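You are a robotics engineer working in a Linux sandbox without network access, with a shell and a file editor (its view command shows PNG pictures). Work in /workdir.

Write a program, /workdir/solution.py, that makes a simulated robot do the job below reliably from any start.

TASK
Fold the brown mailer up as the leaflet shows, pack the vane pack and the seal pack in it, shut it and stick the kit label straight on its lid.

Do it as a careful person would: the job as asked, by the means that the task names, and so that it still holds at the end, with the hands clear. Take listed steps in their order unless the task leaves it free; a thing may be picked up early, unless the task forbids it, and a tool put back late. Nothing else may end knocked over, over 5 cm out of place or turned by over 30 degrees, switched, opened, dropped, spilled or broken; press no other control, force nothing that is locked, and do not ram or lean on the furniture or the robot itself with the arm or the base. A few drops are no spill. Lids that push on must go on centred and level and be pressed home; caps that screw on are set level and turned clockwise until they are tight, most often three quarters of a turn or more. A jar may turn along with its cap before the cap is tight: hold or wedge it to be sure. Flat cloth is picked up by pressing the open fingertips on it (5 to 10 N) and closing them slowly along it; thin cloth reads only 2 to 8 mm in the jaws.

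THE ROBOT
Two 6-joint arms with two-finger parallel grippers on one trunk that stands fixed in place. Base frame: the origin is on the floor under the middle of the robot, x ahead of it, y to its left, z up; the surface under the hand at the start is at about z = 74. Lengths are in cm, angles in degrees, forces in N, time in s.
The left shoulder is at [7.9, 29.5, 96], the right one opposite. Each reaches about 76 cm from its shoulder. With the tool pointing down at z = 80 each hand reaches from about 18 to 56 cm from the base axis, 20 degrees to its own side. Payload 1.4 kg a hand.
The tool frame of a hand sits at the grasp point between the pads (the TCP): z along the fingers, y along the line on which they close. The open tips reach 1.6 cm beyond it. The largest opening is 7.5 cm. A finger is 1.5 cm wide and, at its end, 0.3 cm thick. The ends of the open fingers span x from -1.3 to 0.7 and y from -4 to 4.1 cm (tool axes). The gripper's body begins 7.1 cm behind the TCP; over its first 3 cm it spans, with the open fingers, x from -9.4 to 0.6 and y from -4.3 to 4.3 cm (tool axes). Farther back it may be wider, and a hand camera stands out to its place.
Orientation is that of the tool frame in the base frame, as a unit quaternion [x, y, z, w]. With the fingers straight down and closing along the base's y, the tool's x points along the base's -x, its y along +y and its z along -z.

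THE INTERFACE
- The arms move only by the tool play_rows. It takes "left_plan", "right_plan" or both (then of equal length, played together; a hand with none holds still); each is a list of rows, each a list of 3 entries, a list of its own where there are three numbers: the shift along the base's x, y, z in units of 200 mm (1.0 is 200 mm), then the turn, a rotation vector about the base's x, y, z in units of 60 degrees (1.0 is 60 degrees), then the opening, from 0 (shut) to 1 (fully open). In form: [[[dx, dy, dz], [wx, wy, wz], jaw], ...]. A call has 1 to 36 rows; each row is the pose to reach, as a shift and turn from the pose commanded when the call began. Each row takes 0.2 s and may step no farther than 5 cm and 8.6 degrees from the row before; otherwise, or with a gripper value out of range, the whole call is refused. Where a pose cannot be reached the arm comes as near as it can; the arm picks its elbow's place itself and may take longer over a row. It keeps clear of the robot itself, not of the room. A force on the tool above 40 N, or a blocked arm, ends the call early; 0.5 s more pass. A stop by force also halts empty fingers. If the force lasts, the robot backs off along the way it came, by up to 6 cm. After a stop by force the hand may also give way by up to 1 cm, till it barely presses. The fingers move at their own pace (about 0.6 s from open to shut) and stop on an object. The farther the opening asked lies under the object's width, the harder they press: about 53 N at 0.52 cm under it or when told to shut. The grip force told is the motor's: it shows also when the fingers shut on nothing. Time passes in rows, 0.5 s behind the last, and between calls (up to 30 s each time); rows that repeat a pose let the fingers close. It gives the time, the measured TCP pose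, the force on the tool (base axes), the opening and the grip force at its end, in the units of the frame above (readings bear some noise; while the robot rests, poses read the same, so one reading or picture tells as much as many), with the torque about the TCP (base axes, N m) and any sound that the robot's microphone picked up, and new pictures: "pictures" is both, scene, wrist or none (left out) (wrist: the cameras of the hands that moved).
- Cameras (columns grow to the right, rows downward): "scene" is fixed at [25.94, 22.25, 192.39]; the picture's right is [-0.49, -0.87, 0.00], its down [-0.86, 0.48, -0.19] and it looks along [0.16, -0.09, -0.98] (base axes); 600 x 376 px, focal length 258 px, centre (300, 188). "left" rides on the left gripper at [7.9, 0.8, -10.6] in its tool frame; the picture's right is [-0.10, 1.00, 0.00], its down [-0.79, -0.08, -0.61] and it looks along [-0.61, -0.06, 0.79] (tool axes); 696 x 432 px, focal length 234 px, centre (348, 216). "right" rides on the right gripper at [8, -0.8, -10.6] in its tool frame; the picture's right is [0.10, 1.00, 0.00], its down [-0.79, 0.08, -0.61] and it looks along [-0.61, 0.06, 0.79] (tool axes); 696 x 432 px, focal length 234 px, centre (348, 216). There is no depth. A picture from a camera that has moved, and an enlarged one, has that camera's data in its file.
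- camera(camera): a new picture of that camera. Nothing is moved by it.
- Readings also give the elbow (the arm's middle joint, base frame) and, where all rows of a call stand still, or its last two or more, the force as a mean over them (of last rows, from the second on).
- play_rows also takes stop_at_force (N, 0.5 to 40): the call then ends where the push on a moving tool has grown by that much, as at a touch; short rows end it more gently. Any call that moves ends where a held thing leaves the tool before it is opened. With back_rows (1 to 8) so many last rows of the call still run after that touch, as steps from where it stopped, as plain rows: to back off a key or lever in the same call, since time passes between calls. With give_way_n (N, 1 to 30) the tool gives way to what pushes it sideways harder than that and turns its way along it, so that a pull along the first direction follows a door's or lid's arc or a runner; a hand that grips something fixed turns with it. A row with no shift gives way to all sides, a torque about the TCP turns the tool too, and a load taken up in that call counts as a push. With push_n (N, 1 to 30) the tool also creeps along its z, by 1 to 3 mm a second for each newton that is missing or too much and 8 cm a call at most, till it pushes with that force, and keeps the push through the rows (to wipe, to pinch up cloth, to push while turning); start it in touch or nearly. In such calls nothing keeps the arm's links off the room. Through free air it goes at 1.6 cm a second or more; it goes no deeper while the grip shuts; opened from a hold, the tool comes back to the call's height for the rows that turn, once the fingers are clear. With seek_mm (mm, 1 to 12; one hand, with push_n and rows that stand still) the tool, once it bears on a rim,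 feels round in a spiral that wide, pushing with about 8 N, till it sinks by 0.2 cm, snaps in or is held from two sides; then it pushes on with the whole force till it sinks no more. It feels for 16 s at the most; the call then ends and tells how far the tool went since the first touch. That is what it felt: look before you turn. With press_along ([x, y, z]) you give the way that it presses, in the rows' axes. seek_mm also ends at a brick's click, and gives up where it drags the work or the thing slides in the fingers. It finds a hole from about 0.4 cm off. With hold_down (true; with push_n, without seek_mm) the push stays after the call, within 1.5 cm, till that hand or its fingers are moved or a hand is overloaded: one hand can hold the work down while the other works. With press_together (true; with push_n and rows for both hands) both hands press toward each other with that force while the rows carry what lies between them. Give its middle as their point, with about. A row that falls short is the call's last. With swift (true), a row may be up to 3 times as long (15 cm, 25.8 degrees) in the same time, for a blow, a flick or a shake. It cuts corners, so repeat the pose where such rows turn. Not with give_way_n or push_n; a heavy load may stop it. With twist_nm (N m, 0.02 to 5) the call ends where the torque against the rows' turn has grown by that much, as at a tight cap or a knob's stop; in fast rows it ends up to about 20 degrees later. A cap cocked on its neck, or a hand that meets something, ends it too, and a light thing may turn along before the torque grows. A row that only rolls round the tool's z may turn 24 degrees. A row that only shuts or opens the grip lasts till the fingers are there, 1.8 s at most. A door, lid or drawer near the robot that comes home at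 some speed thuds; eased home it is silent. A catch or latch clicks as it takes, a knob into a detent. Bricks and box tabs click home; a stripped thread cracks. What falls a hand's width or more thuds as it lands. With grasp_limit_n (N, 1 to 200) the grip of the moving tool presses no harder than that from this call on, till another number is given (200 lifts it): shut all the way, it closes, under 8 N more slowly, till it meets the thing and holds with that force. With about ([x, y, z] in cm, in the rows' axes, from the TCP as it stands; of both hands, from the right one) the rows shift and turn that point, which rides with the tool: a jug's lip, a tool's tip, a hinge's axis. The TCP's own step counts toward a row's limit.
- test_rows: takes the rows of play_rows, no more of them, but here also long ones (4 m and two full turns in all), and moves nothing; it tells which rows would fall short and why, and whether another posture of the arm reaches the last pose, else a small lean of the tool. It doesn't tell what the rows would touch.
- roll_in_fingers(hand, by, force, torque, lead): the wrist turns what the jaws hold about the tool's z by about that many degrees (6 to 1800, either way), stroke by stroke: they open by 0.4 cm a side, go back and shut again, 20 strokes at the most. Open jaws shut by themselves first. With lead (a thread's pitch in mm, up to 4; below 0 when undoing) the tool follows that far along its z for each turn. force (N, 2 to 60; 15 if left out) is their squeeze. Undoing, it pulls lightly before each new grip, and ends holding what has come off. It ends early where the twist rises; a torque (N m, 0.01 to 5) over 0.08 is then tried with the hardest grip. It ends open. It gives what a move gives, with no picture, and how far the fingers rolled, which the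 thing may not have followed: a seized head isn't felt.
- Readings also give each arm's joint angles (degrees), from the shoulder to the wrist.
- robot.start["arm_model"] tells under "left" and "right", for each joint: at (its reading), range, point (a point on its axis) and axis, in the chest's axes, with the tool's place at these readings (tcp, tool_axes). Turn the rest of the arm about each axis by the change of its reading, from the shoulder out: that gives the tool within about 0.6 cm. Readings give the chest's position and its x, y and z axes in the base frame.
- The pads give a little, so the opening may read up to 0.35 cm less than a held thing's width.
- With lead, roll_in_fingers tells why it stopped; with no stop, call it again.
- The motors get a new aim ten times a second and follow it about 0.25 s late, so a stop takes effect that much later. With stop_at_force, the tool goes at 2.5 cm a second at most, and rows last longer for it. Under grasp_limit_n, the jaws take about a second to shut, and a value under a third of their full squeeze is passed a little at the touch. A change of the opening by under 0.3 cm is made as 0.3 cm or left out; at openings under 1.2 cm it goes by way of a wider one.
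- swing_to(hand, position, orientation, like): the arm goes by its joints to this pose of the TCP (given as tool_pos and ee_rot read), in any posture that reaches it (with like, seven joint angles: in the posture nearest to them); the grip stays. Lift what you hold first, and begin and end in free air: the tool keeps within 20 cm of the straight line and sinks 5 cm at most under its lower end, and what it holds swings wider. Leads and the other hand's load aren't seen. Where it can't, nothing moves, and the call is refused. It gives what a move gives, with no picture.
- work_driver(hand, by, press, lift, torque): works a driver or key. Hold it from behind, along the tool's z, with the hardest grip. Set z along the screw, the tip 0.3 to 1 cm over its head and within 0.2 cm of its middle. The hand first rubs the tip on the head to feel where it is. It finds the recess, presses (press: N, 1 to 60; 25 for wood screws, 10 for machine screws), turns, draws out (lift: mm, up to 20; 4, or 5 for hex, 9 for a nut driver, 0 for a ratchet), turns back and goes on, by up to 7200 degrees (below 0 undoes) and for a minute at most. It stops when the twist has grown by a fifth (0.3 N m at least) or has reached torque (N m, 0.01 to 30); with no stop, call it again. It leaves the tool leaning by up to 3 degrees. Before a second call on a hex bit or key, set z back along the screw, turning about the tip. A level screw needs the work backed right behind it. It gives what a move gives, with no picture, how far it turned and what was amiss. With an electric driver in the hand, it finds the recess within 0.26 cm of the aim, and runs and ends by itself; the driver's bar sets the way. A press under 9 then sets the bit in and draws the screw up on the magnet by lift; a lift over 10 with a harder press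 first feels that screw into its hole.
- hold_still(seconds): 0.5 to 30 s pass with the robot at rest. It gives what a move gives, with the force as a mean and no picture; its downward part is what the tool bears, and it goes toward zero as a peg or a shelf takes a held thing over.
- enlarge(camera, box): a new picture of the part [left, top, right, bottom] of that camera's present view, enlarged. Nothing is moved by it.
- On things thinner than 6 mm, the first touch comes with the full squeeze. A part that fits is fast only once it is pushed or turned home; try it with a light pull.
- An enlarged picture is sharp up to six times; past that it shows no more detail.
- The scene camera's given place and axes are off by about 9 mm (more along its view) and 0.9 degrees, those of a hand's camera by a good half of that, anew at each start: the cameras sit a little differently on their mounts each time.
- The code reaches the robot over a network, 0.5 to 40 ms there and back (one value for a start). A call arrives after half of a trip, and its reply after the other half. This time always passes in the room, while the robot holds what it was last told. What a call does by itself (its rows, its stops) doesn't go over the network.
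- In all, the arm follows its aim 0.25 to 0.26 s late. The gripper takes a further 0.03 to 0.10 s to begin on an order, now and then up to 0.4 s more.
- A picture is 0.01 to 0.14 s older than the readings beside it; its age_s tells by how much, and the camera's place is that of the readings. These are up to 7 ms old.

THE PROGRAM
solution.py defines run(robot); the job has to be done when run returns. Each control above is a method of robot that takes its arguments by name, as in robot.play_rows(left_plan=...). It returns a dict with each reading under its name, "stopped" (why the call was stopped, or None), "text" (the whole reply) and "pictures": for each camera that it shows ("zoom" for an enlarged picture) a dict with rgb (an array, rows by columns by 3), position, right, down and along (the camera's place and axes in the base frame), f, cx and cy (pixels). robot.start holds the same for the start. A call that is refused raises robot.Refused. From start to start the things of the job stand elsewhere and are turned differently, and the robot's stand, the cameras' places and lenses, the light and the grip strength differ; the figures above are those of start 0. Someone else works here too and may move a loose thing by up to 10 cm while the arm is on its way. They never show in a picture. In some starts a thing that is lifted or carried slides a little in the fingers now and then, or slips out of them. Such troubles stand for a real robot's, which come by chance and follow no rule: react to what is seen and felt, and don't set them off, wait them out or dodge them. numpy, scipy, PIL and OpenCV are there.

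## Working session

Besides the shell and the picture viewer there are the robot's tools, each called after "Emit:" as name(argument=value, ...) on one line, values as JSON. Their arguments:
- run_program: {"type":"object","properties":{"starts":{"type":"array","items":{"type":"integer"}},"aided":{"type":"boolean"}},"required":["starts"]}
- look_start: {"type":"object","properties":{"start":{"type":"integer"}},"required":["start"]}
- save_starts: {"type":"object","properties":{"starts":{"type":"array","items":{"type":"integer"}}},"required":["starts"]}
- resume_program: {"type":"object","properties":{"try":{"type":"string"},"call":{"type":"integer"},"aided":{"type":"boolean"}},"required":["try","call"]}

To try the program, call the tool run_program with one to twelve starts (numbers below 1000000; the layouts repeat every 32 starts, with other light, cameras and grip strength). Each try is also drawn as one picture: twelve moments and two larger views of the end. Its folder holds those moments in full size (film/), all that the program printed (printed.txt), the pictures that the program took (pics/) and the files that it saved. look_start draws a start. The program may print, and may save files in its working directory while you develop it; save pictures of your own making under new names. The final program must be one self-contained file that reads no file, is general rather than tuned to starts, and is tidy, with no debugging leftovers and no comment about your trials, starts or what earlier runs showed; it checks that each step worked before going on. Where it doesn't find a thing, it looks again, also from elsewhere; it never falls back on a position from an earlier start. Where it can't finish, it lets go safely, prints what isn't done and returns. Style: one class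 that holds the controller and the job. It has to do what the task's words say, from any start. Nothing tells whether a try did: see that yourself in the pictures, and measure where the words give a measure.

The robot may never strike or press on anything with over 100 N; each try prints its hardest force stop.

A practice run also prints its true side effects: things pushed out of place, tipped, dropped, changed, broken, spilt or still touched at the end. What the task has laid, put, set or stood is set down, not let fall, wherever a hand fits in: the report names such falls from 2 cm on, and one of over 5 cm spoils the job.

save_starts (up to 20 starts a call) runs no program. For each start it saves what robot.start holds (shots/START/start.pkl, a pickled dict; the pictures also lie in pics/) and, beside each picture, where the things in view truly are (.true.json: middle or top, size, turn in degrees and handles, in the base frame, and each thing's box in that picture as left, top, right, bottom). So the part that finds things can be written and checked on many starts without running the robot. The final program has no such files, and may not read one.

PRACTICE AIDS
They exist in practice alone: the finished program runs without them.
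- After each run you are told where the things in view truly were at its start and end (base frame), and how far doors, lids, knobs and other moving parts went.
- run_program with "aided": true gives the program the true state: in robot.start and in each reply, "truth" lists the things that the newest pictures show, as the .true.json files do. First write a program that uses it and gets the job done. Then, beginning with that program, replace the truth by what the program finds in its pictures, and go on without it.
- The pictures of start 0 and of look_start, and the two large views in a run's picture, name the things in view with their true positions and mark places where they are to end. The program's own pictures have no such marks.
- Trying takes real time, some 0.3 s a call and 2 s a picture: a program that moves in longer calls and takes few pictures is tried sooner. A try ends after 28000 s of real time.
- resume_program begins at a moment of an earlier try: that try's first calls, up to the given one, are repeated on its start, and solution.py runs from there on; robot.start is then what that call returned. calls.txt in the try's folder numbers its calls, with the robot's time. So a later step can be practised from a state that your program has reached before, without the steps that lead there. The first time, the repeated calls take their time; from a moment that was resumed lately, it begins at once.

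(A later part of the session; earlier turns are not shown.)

```bash
cd /workdir && cat src/c_vision.py src/d_things.py
```

```text
    # ------------------------------------------------------------------ cameras

    def picture(self, camera, around=None, width=60.0):
        """A new picture; with `around`, an enlarged one of the scene that spans `width` cm about that point."""
        if camera in HANDS:
            self.wait(0.5)
        if around is None:
            return self.prepared(camera, self.robot.camera(camera=camera)['pictures'][camera])
        picture = self.overview = self.overview or self.picture('scene')
        size = np.array(picture['rgb'].shape[1::-1])
        (middle,), (depth,) = self.project(picture, [around])
        half = size / 2 * np.clip(picture['f'] * width / depth / size[1], 1 / 6, 1)
        middle = np.clip(middle, half, size - half)
        reply = self.robot.enlarge(camera=camera, box=[int(round(v)) for v in (*middle - half, *middle + half)])
        return self.prepared(camera, reply['pictures']['zoom'])

    def prepared(self, camera, picture):
        """The picture with what the fits need: its source, the hand's reading, and how brown it is."""
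        colour = cv2.GaussianBlur(picture['rgb'].astype(np.float32), (0, 0), 0.8)
        return dict(picture, camera=camera, colour=colour, light=colour.mean(2),
                    brown=colour[..., 0] - self.table_tint * colour[..., 2],
                    hand=self.read_pose(camera) if camera in HANDS else None)

    def camera_pose(self, picture):
        """The corrected place and axes (right, down, along) of the camera that took a picture."""
        place = np.array(picture['position'], float)
        axes = np.column_stack([picture['right'], picture['down'], picture['along']])
        error = self.model[picture['camera']][-6:]
        if picture['hand']:
            read_point, read_axes = picture['hand']
            point, true_axes = self.true_pose(picture['camera'], read_point, read_axes)
            place, axes = point + true_axes @ read_axes.T @ (place - read_point), true_axes @ read_axes.T @ axes
        return place + axes @ error[:3], axes @ turn(*error[3:] + self.model.get(picture.get('tilt'), 0))

    def project(self, picture, points, camera=None):
        """The pixels and depths of points."""
        place, axes = camera or self.camera_pose(picture)
        local = (np.asarray(points, float) - place) @ axes
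        depth = local[..., 2]
        return local[..., :2] / np.maximum(depth, 0.5)[..., None] * picture['f'] + (picture['cx'], picture['cy']), depth

    @staticmethod
    def sample(image, pixels):
        return map_coordinates(image, [pixels[..., 1] - 0.5, pixels[..., 0] - 0.5], order=1, mode='nearest')

    def top_view(self, picture, corner, size, scale, height=0.0):
        """The picture laid on a plane: rows run along x and columns along y, `scale` to the cm.

        `height` is that of a level plane over the table, or a function of x and y.
        """
        x, y = np.meshgrid(*(corner[i] + np.arange(int(size[i] * scale)) / scale for i in (0, 1)), indexing='ij')
        z = height(x, y) if callable(height) else np.full_like(x, height)
        pixels, depth = self.project(picture, np.stack([x, y, TABLE + z], -1))
        pixels = np.where(depth[..., None] > 1, pixels - 0.5, -9).astype(np.float32)
        return cv2.remap(picture['colour'], pixels[..., 0], pixels[..., 1], cv2.INTER_LINEAR)

    # ------------------------------------------------------------------ the model of the mailer

    @staticmethod
    def edge_samples():
        """Points along the edges of all panels, with the edges' directions and the panels' numbers."""
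        points, directions, owners = [], [], []
        for number, panel in enumerate(PANELS.values()):
            corners = np.array([(x, y, 0.0) for x, y in panel.outline])
            for start, end in zip(corners, np.roll(corners, -1, 0)):
                length = np.linalg.norm(end - start)
                for along in np.arange(0.4, length - 0.3, 0.6):
                    points.append(start + (end - start) * along / length)
                    directions.append((end - start) / length)
                    owners.append(number)
        return np.array(points), np.array(directions), np.array(owners)

    @staticmethod
    def surface_samples():
        """Points all over the panels, with the panels' numbers."""
        grid = np.stack(np.meshgrid(np.arange(-23.2, 23.3, 1.16), np.arange(-12.4, 30.4, 1.18)), -1).reshape(-1, 2)
        samples = [(x, y, CARD / 2, number) for number, panel in enumerate(PANELS.values()) for x, y in grid
                   if cv2.pointPolygonTest(np.float32(panel.outline), (x, y), False) >= 0]
        return np.array(samples)[:, :3], np.array(samples)[:, 3].astype(int)

    def panel_frames(self):
        """For each panel the rotation and the shift that take it from the flat blank to its place."""
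        frames = {}
        for name, panel in PANELS.items():
            if panel.parent is None:
                frames[name] = self.box_frame()[::-1]
                continue
            axes, shift = frames[panel.parent]
            fold = turn(*self.model[name][0] * np.array([panel.outward[1], -panel.outward[0], 0]))
            crease = np.array([*panel.crease, CARD / 2])
            frames[name] = axes @ fold, shift + axes @ (crease - fold @ crease)
        return np.array([frame[0] for frame in frames.values()]), np.array([frame[1] for frame in frames.values()])

    @staticmethod
    def placed(frames, points, owners):
        return np.einsum('nij,nj->ni', frames[0][owners], points) + frames[1][owners]

    def faces(self):
        """Points round both faces of each panel, in the base frame."""
        axes, shifts = self.panel_frames()
        return (RIMS @ axes.transpose(0, 2, 1) + shifts[:, None]).reshape(-1, *RIMS.shape[2:])

    def silhouette(self, picture, camera=None):
        """The part of a picture that the model covers."""
        mask = np.zeros(picture['light'].shape, np.uint8)
        pixels, depths = self.project(picture, self.faces(), camera)
        for rim, ahead in zip(np.round((pixels - 0.5) * 8).astype(np.int32), depths > 1):
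            if ahead.any():
                cv2.fillPoly(mask, [rim[ahead]], 1, shift=3)
        return mask

    def outline_matches(self, picture, reach):
        """Points of the model's silhouette, each with the nearest edge from brown to not brown within `reach` cm."""
        points, directions, owners = self.edges
        frames, camera, mask = self.panel_frames(), self.camera_pose(picture), self.silhouette(picture)
        under, over, ahead = (self.project(picture, self.placed(frames, points + shift, owners), camera)
                              for shift in (0, CARD * UP, 0.05 * directions))
        normal = (ahead[0] - under[0])[:, ::-1] * (1, -1)
        normal /= np.linalg.norm(normal, axis=1, keepdims=True) + 1e-9
        middle, thick = (under[0] + over[0]) / 2, ((over[0] - under[0]) * normal).sum(1)
        probe = normal * (2.5 + np.abs(thick) / 2)[:, None]
        outward = self.sample(mask, middle - probe).astype(int) - self.sample(mask, middle + probe)
        size = np.array(mask.shape[::-1])
        keep = (outward != 0) & (under[1] > 2) & (middle > 4).all(1) & (middle < size - 4).all(1)
        upper = (thick * outward > 0)[keep, None]
        normal, depth = (normal * outward[:, None])[keep], under[1][keep]
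        pixels = np.where(upper, over[0][keep], under[0][keep])
        scale = picture['f'] / depth
        steps = np.linspace(-1, 1, 41) * np.clip(reach * scale, 2.5, 60)[:, None]
        line = pixels[:, None] + steps[..., None] * normal[:, None]
        gap = normal[:, None] * np.maximum(1.5, steps[:, -1:] / 12)[..., None]
        inside, outside = self.sample(picture['brown'], line - gap), self.sample(picture['brown'], line + gap)
        light = self.sample(picture['light'], line + 2 * gap)
        drop = (inside - outside) * (outside < 0.6 * inside) * (light > 0.3 * np.median(picture['light']))
        best = (drop * (1 - 0.4 * np.linspace(-1, 1, 41) ** 2)).argmax(1)
        peak = drop[np.arange(len(best)), best]
        weight = np.maximum(drop - 0.6 * peak[:, None], 0) * (np.abs(np.arange(41) - best[:, None]) < 12) + 1e-9
        offset = (weight * steps).sum(1) / weight.sum(1)
        found = peak > 9
        return dict(points=(points[keep] + upper * CARD * UP)[found], owners=owners[keep][found],
                    seen=(pixels + offset[:, None] * normal)[found], normal=normal[found], scale=scale[found])

    def fit(self, pictures, free, reaches):
        """Adjust the parts of the model named in `free`, each with its spread, to the outlines in the pictures."""
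        spread = np.concatenate([np.broadcast_to(value, self.model[name].shape) for name, value in free.items()])
        prior = np.concatenate([self.model[name] for name in free])
        cuts = np.cumsum([len(self.model[name]) for name in free])[:-1]

        def misses(change):
            self.model.update(zip(free, np.split(prior + change * spread, cuts)))
            frames = self.panel_frames()
            return np.concatenate([
                ((self.project(picture, self.placed(frames, match['points'], match['owners']))[0] - match['seen'])
                 * match['normal']).sum(1) / match['scale'] for picture, match in zip(pictures, matches)])

        change = np.zeros(len(prior))
        for reach in reaches:
            matches = [self.outline_matches(picture, reach) for picture in pictures]
            miss = misses(change)
            slopes = np.column_stack([misses(change + nudge) - miss for nudge in 1e-3 * np.eye(len(prior))]) / 1e-3
            step = np.zeros(len(prior))
            for tolerance in reach * np.array([0.6, 0.4, 0.3, 0.2, 0.2, 0.2]):
                weight = (1 + ((miss + slopes @ step) / tolerance) ** 2) ** -1.5 / (0.25 + 0.3 * reach) ** 2
                step = -np.linalg.solve(slopes.T @ (slopes * weight[:, None]) + np.eye(len(prior)),
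                                        slopes.T @ (weight * miss) + change)
            change += step
            misses(change)

    def search_box(self, picture, yaws):
        """Put the model, folded as it is, where it covers the brown of a scene picture best; return the share."""
        corner, size = np.array([-10, -70]), (110, 140)
        votes = self.votes(self.top_view(picture, corner, size, 1))
        camera, (x, y, _) = self.camera_pose(picture)[0], self.model['box']
        results = []
        for yaw in yaws:
            self.model['box'] = np.array([x, y, yaw])
            mask = np.zeros((73, 73), np.uint8)
            for corners in self.faces():
                shadow = camera + (corners - camera) * (camera[2] - TABLE) / (camera[2] - corners[:, 2:])
                cv2.fillPoly(mask, [np.round((shadow[:, 1::-1] - (y, x) + 36) * 8).astype(np.int32)], 1, shift=3)
            template = 2.0 * mask - cv2.dilate(mask, np.ones((5, 5), np.uint8))
            scores = cv2.matchTemplate(np.pad(votes, 36), template.astype(np.float32), cv2.TM_CCORR)
            best = np.unravel_index(scores.argmax(), scores.shape)
            results.append((scores.max() / np.abs(template).sum(), *(corner + best), yaw))
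        share, *box = max(results)
        self.model['box'] = np.array(box, float)
        return share

    def find_blank(self):
        """Find the flat blank, and return a scene picture of it."""
        picture = self.picture('scene')
        view = self.top_view(picture, (24, -50), (44, 110), 1).reshape(-1, 3)
        view = view[view.mean(1) > np.median(view.mean(1))]
        self.table_tint = float(np.median(view[:, 0] / view[:, 2]))
        self.check(any(self.search_box(self.picture(camera), range(-180, 180, 4)) > 0.45 for camera in ('scene', *HANDS)),
                   'the blank is not to be seen')
        picture = self.picture('scene', self.box_frame()[0] + self.box_frame()[1] @ (0, 7, 0), 62)
        self.fit([picture], {'box': (3, 3, 5)}, (2.5, 1.2, 0.6))
        return picture

    def calibrate(self):
        """Estimate the errors of both arms and all cameras from pictures of the blank; return whether it lay still."""
        arm = np.r_[1, 1.5, 2, 4, 2, 2, [0.7] * 3, [0.4] * 3, [0.4] * 3]
        free = {'box': 3, 'scene': np.r_[0.6, 0.6, 1.0, [0.6] * 3], 'left': arm, 'right': arm}
        self.model.update(box=np.array([40.0, 0, 0]), scene=np.zeros(6), left=np.zeros(15), right=np.zeros(15))
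        pictures = [self.find_blank()]
        middle = self.box_frame()[0] + self.box_frame()[1] @ (0, 5, 0)
        x, y = np.clip(middle[:2], (34, -6), (40, 6))
        for ahead, aside, height, roll, lean in ((-6, 17, 24, -25, (0, 0)), (-3, 13, 14, -85, (0, 0)),
                                                 (0, 12, 13, 0, (0, 40)), (4, 13, 13, -20, (-30, 10)),
                                                 (-2, 13, 14, 45, (0, 0)), (0, 22, 13, -60, (10, -15))):
            self.travel(**{hand: self.pose((x + ahead, y + side * aside, TABLE + height),
                                           tool_axes(side * roll, (lean[0], side * lean[1])), 1.0)
                           for hand, side in SIDE.items()})
            pictures += [self.picture(hand) for hand in HANDS]
            if len(pictures) == 3:
                self.fit(pictures, free, (5, 4, 3, 2, 1, 0.5))
        self.fit(pictures, free, (2, 1.2, 0.8, 0.5, 0.3))
        self.park()
        self.fit(pictures[:1], {'box': (2, 2, 5)}, (1.0, 0.5))
        before = self.model['box']
        self.locate(self.picture('scene', middle, 62))
        return np.linalg.norm((self.model['box'] - before) * (1, 1, 0.3)) < 0.6

    def votes(self, colour):
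        """1 where an image is brown, -1 where it is clearly not, and 0 where it is too dark to tell."""
        light = colour.mean(2)
        brown = colour[..., 0] - self.table_tint * colour[..., 2] > 0.16 * light + 3
        return np.where(brown, 1, -1.0 * (light > 0.5 * np.median(light))).astype(np.float32)

    def pixels_per_cm(self, picture):
        return picture['f'] / np.linalg.norm(self.camera_pose(picture)[0] - self.box_frame()[0] - 5 * UP)

    def judge(self, pictures):
        """A function that tells how many cm2 more of brown than of other things the model covers in the pictures."""
        views = []
        for picture in pictures:
            votes, scale = self.votes(picture['colour']), self.pixels_per_cm(picture)
            doubt = np.ones((2 * round((0.7 if picture['hand'] else 0.3) * scale) + 1,) * 2, np.uint8)
            sure = cv2.erode(votes, doubt) == cv2.dilate(votes, doubt)
            views.append((picture, self.camera_pose(picture), votes * sure / np.float32(scale ** 2)))
        return lambda: sum(cv2.mean(votes, mask)[0] * cv2.countNonZero(mask) for votes, mask in
                           ((votes, self.silhouette(picture, camera)) for picture, camera, votes in views))

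    def search_panels(self, agreement):
        """Turn the loose panel that explains the pictures clearly better at another angle; return whether one does."""
        options = [(agreement() + 4, '', 0)]
        for name in (name for name, spread in self.spread.items() if spread > 1):
            old = self.angle(name)
            for angle in (angle for angle in range(-50, 131, 10) if abs(angle - old) > 7):
                self.model[name][0] = angle
                if self.faces()[..., 2].min() > TABLE - 0.7:
                    options.append((agreement() - 0.06 * abs(angle - old), name, angle))
            self.model[name][0] = old
        _, name, angle = max(options)
        if name:
            print('scan', name, self.angle(name).round(), angle, round(max(options)[0] - options[0][0], 1))  # debug
            self.creased(name, angle)
        return bool(name)

    def locate(self, picture):
        """Fit the box's place to a scene picture, also if it is far from where it should be."""
        agreement, options = self.judge([picture]), []
        for bonus in (8, 0):
            if not bonus:
                self.search_box(picture, self.model['box'][2] + np.arange(-48, 49, 4))
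            self.fit([picture], {'box': (2, 2, 5)}, (2.5, 1.2, 0.6))
            options.append((agreement() + bonus, *self.model['box']))
        self.model['box'] = np.array(max(options)[1:])

    def look(self):
        """Park the hands, and find from above and from both sides where the mailer is and how it is folded."""
        if self.rehearsal is not None:
            return
        self.park()
        middle = self.box_frame()[0]
        pictures = [self.picture('scene', middle, 66)]
        pictures += [dict(self.picture(hand), tilt=hand + ' parked') for hand in HANDS]
        if self.adrift:
            self.sent, self.adrift = {hand: self.read_pose(hand) for hand in HANDS}, False
        free = {'box': (2, 2, 5), 'left parked': 0.4, 'right parked': 0.4}
        for _ in range(5):
            self.locate(pictures[0])
            self.fit(pictures, self.spread | free, (1.5, 1.0, 0.5, 0.3))
            if not self.search_panels(self.judge(pictures)):
                break
        self.last_look = middle, (self.votes(pictures[0]['colour']) > 0) | self.silhouette(pictures[0])
        self.pictures = pictures  # debug

    def has_moved(self):
        """Whether brown shows where there was none at the last look; each look is compared only once."""
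        if self.rehearsal is not None or not self.last_look:
            return False
        (middle, brown), self.last_look = self.last_look, None
        picture = self.picture('scene', middle, 66)
        scale = self.pixels_per_cm(picture)
        stray = (self.votes(picture['colour']) > 0) & (distance_transform_edt(brown == 0) > 0.6 * scale)
        stray = cv2.morphologyEx(stray.astype(np.uint8), cv2.MORPH_OPEN, np.ones((3, 3), np.uint8))
        print('stray', round(stray.sum() / scale ** 2, 1))  # debug
        return stray.sum() > 8 * scale ** 2

    def approach(self, **ends):
        """Travel to poses at the mailer, and make sure that it is still where it was."""
        self.travel(**ends)
        self.check(not self.has_moved(), 'the mailer has been moved')

    # ------------------------------------------------------------------ the other things

    def find_rectangle(self, picture, around, span, size, shade):
        """The (x, y, yaw) of the rectangle whose four edges show best in a `shade` of the picture, and how well.

        `size` is its length, width and height over the table; `span` is the side of the square searched.
        """
        middle, yaws = np.array(around[:2], float), np.arange(0, 180, 5)
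        for scale, side in ((2.5, span + size[0]), (10, 1.3 * size[0] + 2)):
            corner = middle - side / 2
            view = shade(self.top_view(picture, corner, (side, side), scale, size[2]))
            view = cv2.morphologyEx(view, cv2.MORPH_CLOSE, np.ones((2 * int(0.25 * scale) + 3,) * 2, np.uint8))
            view = cv2.GaussianBlur(view, (0, 0), max(0.8, 0.12 * scale))
            slopes = np.stack(np.gradient(view), -1) * scale
            slopes /= np.hypot(np.linalg.norm(slopes, axis=2, keepdims=True), 0.25)
            half = int(0.7 * size[0] * scale)
            results = []
            for yaw in yaws:
                edges = []
                for quarter in range(4):
                    normal, along = polar(yaw + 90 * quarter), polar(yaw + 90 * quarter + 90)
                    ends = [half + scale * (normal * size[quarter % 2] / 2 + along * end * size[1 - quarter % 2])
                            for end in (-0.42, 0.42)]
                    line = np.zeros((2 * half + 1,) * 2, np.uint8)
                    cv2.line(line, *(np.round(end[::-1] * 16).astype(int) for end in ends), 255, 1, cv2.LINE_AA, 4)
                    inward = -slopes @ normal - 0.5 * np.abs(slopes @ along)
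                    edges.append(cv2.filter2D(inward, -1, line / line.sum()))
                scores = (np.min(edges, 0) + np.mean(edges, 0)) / 2
                best = np.unravel_index(scores.argmax(), scores.shape)
                results.append((scores.max(), *(corner + np.array(best) / scale), yaw))
            score, x, y, yaw = max(results)
            middle, yaws = np.array([x, y]), yaw + np.arange(-5, 5.1, 0.5)
        return np.array([x, y, yaw]), score

    @staticmethod
    def whiteness(view):
        return np.log(view[..., 0] + 20)

    @staticmethod
    def blueness(view):
        return np.clip((view[..., 2] - view[..., 0]) / 150, 0.1, None)

    def spot(self, name, picture, around, span):
        """Note where a pack or the label lies, if it shows in the picture; return whether it does."""
        shade = self.blueness if name == 'vane pack' else self.whiteness
        place, score = self.find_rectangle(picture, around, span, PACKS.get(name, LABEL), shade)
        if score < 0.5:
            return False
        if name == 'label':
            view = self.top_view(picture, place[:2] - 11, (22, 22), 1, LABEL[2]).mean(2)
            dark = np.argwhere(view < 0.4 * np.percentile(view, 90)) - 11
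            if len(dark) < 30:
                return False
            place[2] = wrap(place[2] + 180 * (dark.mean(0) @ polar(place[2]) < 0))
        self.things[name] = place
        self.map_room()
        return True

    def find(self, name):
        """Find a pack or the label: from above, and if need be with a hand's camera from several places."""
        hand = 'right' if name == 'label' else 'left'
        side = SIDE[hand]
        middle = np.array([44, 28 * side, TABLE])
        if self.spot(name, self.picture('scene', middle, 76), middle, 66):
            return
        for x, y, roll in ((27, 22, 20), (29, 46, -20), (40, 28, 0), (30, 34, 60)):
            self.travel(**{hand: self.pose((x, y * side, TABLE + 24), tool_axes(roll * side), 1.0)})
            if any(self.spot(name, picture, middle, 66)
                   for picture in (self.picture('scene', middle, 76), self.picture(hand))):
                return
        raise RuntimeError(f'the {name} is not to be seen')

    def find_backdrop(self):
        """Mark what stands along the back of the table: all that lies behind the first edge seen there."""
        picture = self.picture('scene')
        masked = dict(picture, colour=self.silhouette(picture).astype(np.float32))
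        view, known = (self.top_view(source, ROOM_CORNER, ROOM_SIZE, 1) for source in (picture, masked))
        edges = np.linalg.norm(np.gradient(view, axis=0), axis=2) > 0.07 * np.median(view)
        cells = np.moveaxis(np.indices(ROOM_SIZE[:2]), 0, -1) + ROOM_CORNER[:2]
        edges &= (distance_transform_edt(known < 0.5) > 2.5) & (cells[..., 0] > 56)
        for name, place in self.things.items():
            middle = place[:2] + polar(place[2], 3.3 * (name == 'label'))
            edges &= np.linalg.norm(cells - middle, axis=2) > (7 if name in PACKS else 13)
        edges = cv2.morphologyEx(edges.astype(np.uint8), cv2.MORPH_OPEN, np.ones((1, 3), np.uint8))
        self.backdrop = (np.cumsum(edges, 0) > 0) & (np.abs(cells[..., 1]) < 45)
        self.map_room()

    def map_room(self):
        """Work out, for each cubic centimetre over the table, how far it is from all but the mailer."""
        cells = np.moveaxis(np.indices(ROOM_SIZE), 0, -1) + (*ROOM_CORNER[:2], 0)
        x, y, z = np.moveaxis(cells, -1, 0)
        taken = self.backdrop[..., None] | ((x <= 7) & (np.abs(y) <= 42) & (z <= 25)) | ((x <= 17) & (np.abs(y) <= 42) & (z >= 6) & (z <= 17))
        for name, place in self.things.items():
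            local = (cells - (*place[:2], 0)) @ turn(z=place[2])
            blocks = [(0, PACKS[name])] if name in PACKS else [(0, LABEL), (3.3, FEEDER)]
            for ahead, size in blocks:
                taken |= (np.abs(local - (ahead, 0, 0)) <= np.array(size) * (0.5, 0.5, 1) + 0.3).all(-1)
        self.room = distance_transform_edt(~taken) - distance_transform_edt(taken)

    def room_at(self, points):
        return map_coordinates(self.room, np.moveaxis(points - ROOM_CORNER, -1, 0), order=1, mode='nearest')

    def survey(self):
        """Find all things on the table."""
        self.park()
        self.check(any(self.calibrate() for _ in range(4)), 'the blank does not lie still')
        for name in (*PACKS, 'label'):
            self.find(name)
        self.find_backdrop()

    def forget(self, name):
        """Take a thing off the map of the room, and return where it lay."""
        place = self.things.pop(name)
        self.map_room()
        return place
```

```bash
cd /workdir && cat src/e_slide.py src/f_packs.py
```

```text
    # ------------------------------------------------------------------ sliding the mailer

    def angle(self, name):
        return self.model[name][0]

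    def card_points(self):
        """Points all over the mailer as it stands."""
        return self.placed(self.panel_frames(), *self.surface)

    def card_room(self, boxes):
        """How far the mailer would be from other things at each of an array of places (x, y, yaw)."""
        local = self.in_box(self.placed(self.panel_frames(), self.edges[0][::3], self.edges[2][::3]))
        flat = (boxes[..., 0] + 1j * boxes[..., 1])[..., None] + \
            np.exp(1j * np.radians(boxes[..., 2:])) * (local[:, 0] + 1j * local[:, 1])
        return self.room_at(np.stack([flat.real, flat.imag, np.broadcast_to(local[:, 2] + TABLE, flat.shape)], -1)).min(-1)

    def next_stop(self, goal):
        """The end of the next straight slide on the best way for the mailer to a goal."""
        pitch, middle = np.array([2, 2, 7.5]), np.array([8, 16, 0])
        cells = np.moveaxis(np.indices((17, 33, 48)), 0, -1)
        boxes = goal + (cells - middle) * pitch
        remote = np.maximum(np.abs(boxes[..., :2] - (39, 0)) - (5, 9), 0).sum(-1)
        toll = 1 + 6 * np.maximum(2.5 - self.card_room(boxes), 0) ** 2 + (remote / 5) ** 2
        to_go = np.full(toll.shape, np.inf)
        to_go[tuple(middle)] = toll[tuple(middle)]
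        cross = np.abs(np.indices((3, 3, 3)) - 1).sum(0) <= 1
        for _ in range(90):
            to_go = np.minimum(to_go, toll + minimum_filter(to_go, footprint=cross, mode='wrap'))
        moves = boxes - self.model['box']
        moves[..., 2] = wrap(moves[..., 2])
        near = np.abs(moves[..., 2]) <= 55
        start = (self.model['box'] - goal) / pitch + middle
        line = start + np.linspace(0.04, 0.96, 12)[:, None, None] * moves[near] / pitch
        effort = map_coordinates(toll, np.moveaxis(line, -1, 0), order=1, mode='grid-wrap').mean(0)
        costs = (to_go - toll / 2)[near] + (0.9 * effort - 0.5) * np.abs(moves[near] / pitch).sum(1)
        return self.model['box'] + moves[near][costs.argmin()]

    def press_poses(self, hand, box):
        """For spots on the flat card, the easiest way to press there while the box goes to a place.

        Each is (ease, the pose now, the pose at the end).
        """
        origin, axes = self.box_frame()
        height = CARD if self.angle('back') < 12 else LID_TOP
        spots = FLAT_SPOTS[:2 if height > CARD else -2 if self.angle('front') > 8 else None]
        options = []
        for (x, y), way in product(spots, (-1, 1)):
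            tip, ways = origin + axes @ (x * way, y, height), []
            home = heading(self.mount[hand] - tip)
            for roll, aside, lean in ((0, -25, 20), (0, -10, 34), (-35, -10, 34), (0, -60, 25), (-35, 30, 25), (35, 30, 25)):
                first = self.pose(tip, tool_axes(roll * SIDE[hand], polar(home + aside * SIDE[hand], lean)))
                shift = self.tip_of(self.carried(first, box)) - tip
                last = self.pose(tip + shift, first.axes, force=6 * shift / (np.linalg.norm(shift) + 0.1))
                ease = min(self.ease(hand, first), self.ease(hand, last), 2 - 0.01 * len(ways))
                ways.append((ease, first, last))
            options.append(max(ways, key=lambda way: way[0]))
        return options

    def press_pair(self, box):
        """The best two poses, left and right, in which to slide the mailer to a place, and their ease."""
        options = [[(ease, first, [self.balls(hand, pose) for pose in (first, last)])
                    for ease, first, last in self.press_poses(hand, box)] for hand in HANDS]
        pairs = []
        for left_ease, left, left_balls in options[0]:
            for right_ease, right, right_balls in options[1]:
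                ease = min(left_ease, right_ease, *(self.gap(*balls) - 1 for balls in zip(left_balls, right_balls)))
                merit = (ease + 3 * min(ease - 0.8, 0) + 0.2 * min(np.linalg.norm(left.point - right.point), 29)
                         - 0.1 * np.linalg.norm((left.point + right.point) / 2 - self.box_frame()[0]))
                pairs.append((merit, dict(left=left, right=right), ease))
        return max(pairs, key=lambda pair: pair[0])[1:]

    def slide(self, goal):
        """Press a fingertip of each hand on the mailer and slide it straight to a place, or part of the way."""
        for share in (1, 0.65, 0.35):
            box = self.model['box'] + share * (goal - self.model['box'])
            firsts, ease = self.press_pair(box)
            if ease > 0.5:
                break
        self.check(ease > -1, 'the mailer is out of reach')
        self.approach(**{hand: self.shifted(first, 2 * UP) for hand, first in firsts.items()})
        stops, paths = np.linspace(self.model['box'], box, 9), {}
        for hand, first in firsts.items():
            tips = np.array([self.tip_of(self.carried(first, stop)) for stop in stops])
            ways = np.gradient(tips, axis=0)
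            ways /= np.maximum(np.linalg.norm(ways, axis=1, keepdims=True), 0.1)
            paths[hand] = [self.pose(tip, first.axes, force=5.5 * way - 6 * UP) for tip, way in zip(tips, ways)]
        self.move(step=0.6, **{hand: first._replace(force=-6 * UP) for hand, first in firsts.items()})
        self.move(step=1.2, dwell=1, **paths)
        for _ in range(3):
            lacks = {hand: (self.tip_of(path[-1]) - self.fingertip(hand)) * (1, 1, 0) for hand, path in paths.items()}
            print('lacks', *[v[:2] for v in lacks.values()])  # debug
            if max(map(np.linalg.norm, lacks.values())) < 0.5:
                break
            self.move(step=0.6, dwell=1, **{hand: self.goal[hand]._replace(point=self.goal[hand].point + lack.clip(-1, 1))
                                            for hand, lack in lacks.items()})
        self.move(step=1.2, **{hand: [path[-1]._replace(force=-3 * UP), self.shifted(path[-1], 2 * UP)]
                               for hand, path in paths.items()})
        self.model['box'] = box

    def on_panel(self, name, point):
        """Where a point of the flat blank is now, and the axes of its panel."""
        axes, shift = (frames[list(PANELS).index(name)] for frames in self.panel_frames())
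        return shift + axes @ point, axes

    def carry(self, goal):
        """Pinch the upright front wall, or else the flap, and take the mailer to a place, or as far as the hand gets."""
        start, stops = self.model['box'], []
        while len(stops) < 12 and np.linalg.norm(wrap(goal - self.model['box'])) > 1:
            stop = self.next_stop(goal)
            stops += list(np.linspace(self.model['box'], stop, 4)[1:])
            self.model['box'] = stop
        self.model['box'] = start
        name, spots, way = ('front', (-3, 3), -1) if self.angle('front') > 70 else ('flap', (0,), 1)
        options = []
        for hand, x, roll, lean in product(HANDS, spots, (0, 180), (0, -25, 25)):
            tip, axes = self.on_panel(name, (x, 27.2 if way > 0 else -9.8, CARD / 2))
            grip = self.pose(tip, axes @ turn(z=lean) @ turn(x=90 * way) @ turn(z=roll), 0.7)
            over = self.shifted(grip, -4.5 * grip.axes[:, 2])
            path = [self.shifted(self.carried(grip, stop), 0.7 * UP)._replace(jaw=0.0) for stop in stops]
            eases = np.minimum.accumulate([self.ease(hand, pose) for pose in [over, grip] + path])
            count = (eases[2:] > 1).sum()
            options.append((count + 0.1 * min(eases[count + 1], 5), hand, over, grip, path[:count]))
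        _, hand, over, grip, path = max(options, key=lambda option: option[0])
        if not path:
            raise RuntimeError('the mailer is out of reach')
        self.approach(**{hand: over, OTHER[hand]: self.home(OTHER[hand])})
        self.move(**{hand: grip})
        self.pinch(hand, name)
        self.move(step=1.5, dwell=2, **{hand: [self.shifted(self.goal[hand], 0.7 * UP)] + path + [self.shifted(path[-1], -0.7 * UP)]})
        self.model['box'] = stops[len(path) - 1]
        self.move(dwell=2, **{hand: self.goal[hand]._replace(jaw=0.7)})
        self.withdraw(hand, 4.5)

    def rehearse(self, moves):
        """The (hand, pose) pairs that a function would lead the hands through, without moving them."""
        state, self.rehearsal = deepcopy((self.goal, self.model, self.spread)), []
        moves()
        poses, self.rehearsal = self.rehearsal, None
        self.goal, self.model, self.spread = state
        return poses

    def arrange(self, moves, usual):
        """Slide the mailer to a place near the usual one where it has room and some moves can be made."""
        usual = np.array(usual, float)
        ease_at = self.rater(moves, usual)
        goal = self.model['box']
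        best = ease_at(goal) if abs(wrap(goal[2] - usual[2])) < 22 else -9
        print('here', goal, round(best, 1))  # debug
        if best > 1:
            return
        shifts = np.stack(np.meshgrid(range(-8, 9, 2), range(-10, 25, 2), range(-18, 19, 6)), -1).reshape(-1, 3)
        for place in usual + shifts[np.linalg.norm(shifts * (1, 0.8, 0.4), axis=1).argsort()]:
            ease = ease_at(place, best + 0.3)
            if ease > best + 0.3:
                goal, best = place, ease
            if best > 2:
                break
        print('place', goal, round(best, 1))  # debug
        for count in range(9):
            miss = np.linalg.norm(np.r_[goal[:2] - self.model['box'][:2], 0.35 * wrap(goal[2] - self.model['box'][2])])
            if miss < 1 + 0.8 * count and ease_at(self.model['box']) > min(1, best - 0.5) - 0.1 * count:
                return
            if self.angle('back') < 12 or self.angle('lid') > 80:
                self.slide(self.next_stop(goal))
            else:
                self.carry(goal)
            self.look()
        raise RuntimeError('the mailer does not follow the fingers')

    def creased(self, name, angle, spread=8.0):
        """Note the angle at which a panel has been left, and how far it may be off."""
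        self.model[name][0], self.spread[name] = angle, spread

    def rater(self, moves, usual):
        """A function that tells with what ease some moves can be made at a place; it gives up below `least`."""
        here, self.model['box'] = self.model['box'], usual
        poses = [(hand, self.carried(pose, (0, 0, 0))) for hand, pose in self.rehearse(moves)]
        self.model['box'] = here

        def ease_at(box, least=-9):
            ease, spin = self.card_room(box) - 0.5, turn(z=box[2])
            for index, (hand, pose) in enumerate(poses):
                if ease <= least:
                    poses.insert(0, poses.pop(max(index - 1, 0)))
                    break
                placed = Pose(spin @ pose.point + (*box[:2], 0), spin @ pose.axes, pose.jaw, spin @ pose.force)
                ease = min(ease, self.ease(hand, placed))
            return ease
        return ease_at

    # ------------------------------------------------------------------ the packs

    def pack_pose(self, place, lean, height=0.0):
        """The left hand's pose, open across the width of a pack that lies at (x, y, yaw)."""
        return self.pose((*place[:2], TABLE + height + 0.5), turn(z=place[2]) @ tool_axes(0, lean), 1.0)

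    def pull_nearer(self, name, place):
        """Draw a pack toward the left arm with a fingertip on its top."""
        tip = np.array([*place[:2], TABLE + PACKS[name][2]])
        home = heading(self.mount['left'] - tip)
        axes, pull = tool_axes(home + 180, polar(home, 38)), np.r_[polar(home, 8), 0]
        self.travel(left=self.pose(tip + 2 * UP, axes))
        self.move(step=0.7, left=[self.pose(tip + shift, axes, force=-6 * UP) for shift in (0, pull)]
                  + [self.pose(tip + pull + 3 * UP, axes)])

    def pick_pack(self, name, leans):
        """Grip a pack with one of the leans, the easiest; return that lean."""
        for _ in range(6):
            if name not in self.things:
                self.park('left')
                self.find(name)
            place = self.forget(name)
            grips = [(place + (0, 0, flip), lean) for lean in leans for flip in (0, 180)]
            eases = [min(self.margin('left', self.pack_pose(*grip, height)) for height in (0, 7)) for grip in grips]
            place, lean = grips[np.argmax(np.minimum(eases, 12))]
            if max(eases) < 2:
                self.pull_nearer(name, place)
                continue
            self.travel(left=self.pack_pose(place, lean, 7))
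            self.trim('left')
            if not self.spot(name, self.picture('left'), place, 24):
                continue
            miss = self.things[name] - place
            miss[2] = wrap(miss[2], 180)
            if np.linalg.norm(miss * (1, 1, 0.2)) > 3:
                continue
            self.forget(name)
            grip = self.pack_pose(place + miss, lean)
            self.move(step=1.5, left=[self.shifted(grip, 3 * UP), grip])
            self.move(dwell=4, left=grip._replace(jaw=0.0))
            self.note('gripped', 'left', cam=None)
            if self.holds(name):
                self.put_back = partial(self.set_pack_down, name, grip, 4)
                return lean
            self.move(dwell=2, left=grip)
            self.move(left=self.shifted(grip, 7 * UP))
        raise RuntimeError(f'the {name} cannot be gripped')

    def holds(self, name):
        return abs(self.opening('left') - PACKS[name][1]) < 0.6

    def set_pack_down(self, name, pose, over):
        """Carry the gripped pack to some height over a pose, set it straight down and let go."""
        pose = pose._replace(jaw=0.0)
        for stage in (partial(self.move, 2, left=self.shifted(self.goal['left'], 4 * UP)),
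                      partial(self.travel, 4.0, left=self.shifted(pose, over * UP)),
                      partial(self.move, 1.5, left=self.shifted(pose, 2 * UP)),
                      partial(self.move, 0.6, left=self.shifted(pose, -0.1 * UP))):
            self.check(self.holds(name), f'the {name} has slipped out of the jaws')
            stage()
        loose = pose._replace(jaw=(PACKS[name][1] + 1.2) / JAW_SPAN)
        self.move(dwell=3, left=loose)
        self.put_back = None
        self.move(step=2, left=self.shifted(loose, (over + 2) * UP))

    def put_aside(self, name):
        """Put a pack out of the way, so that the blank has room to be turned."""
        lean = self.pick_pack(name, [(along, across) for across in (0, -8, 8) for along in (0, -15, 15, -30, 30)])
        places = [np.array([x, 54.0, 0]) for x in range(28, 46, 2)]
        place = max(places, key=lambda place: min(self.room_at(np.array([[*place[:2], TABLE]]))[0], 7.5))
        self.set_pack_down(name, self.pack_pose(place, lean), 5)
        self.spot(name, self.picture('left'), place, 24)

    def is_aside(self, name):
        return name in self.things and self.things[name][1] > 50

    def packed_at(self, name):
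        """Where (box x) a pack lies in the mailer, or None; seen from above, all else in there is brown."""
        origin, axes = self.box_frame()
        picture = self.picture('scene', origin, 30)
        cells = np.stack(np.meshgrid(np.arange(-8.6, 8.7, 0.2), np.arange(-5.5, 5.6, 0.2), 2.0), -1).reshape(-1, 3)
        pixels = self.project(picture, origin + cells @ axes.T)[0]
        light = self.sample(picture['light'], pixels)
        tint = self.sample(picture['brown'], pixels) / (light + 10)
        found = tint < -0.3 if name == 'vane pack' else (np.abs(tint) < 0.12) & (light > np.median(light))
        print('packed', name, found.sum() * 0.04, cells[found].mean(0) if found.any() else None)  # debug
        return float(np.median(cells[found, 0])) if found.sum() * 0.2 ** 2 > 10 else None

    def pack(self, name):
        """Lay a pack on the bottom of the mailer, beside the other one; the hand leans away from the lid."""
        def pose():
            origin, axes = self.box_frame()
            return self.pack_pose((*(origin + axes @ (x, -0.3, 0))[:2], self.model['box'][2] + 90), lean, height)

        other, lean = self.packed_at(next(other for other in PACKS if other != name)), (-27, 0)
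        x = 3.6 if other is None else -3 * np.sign(other)
        height = CARD + (1.8 if other is not None and abs(other) < 2.2 else 0)
        self.arrange(lambda: self.move(left=[self.shifted(pose(), 11 * UP), pose()]), FRONT_PLACE)
        self.pick_pack(name, [lean])
        self.check(not self.has_moved(), 'the mailer has been moved')
        self.set_pack_down(name, pose(), 9)
```

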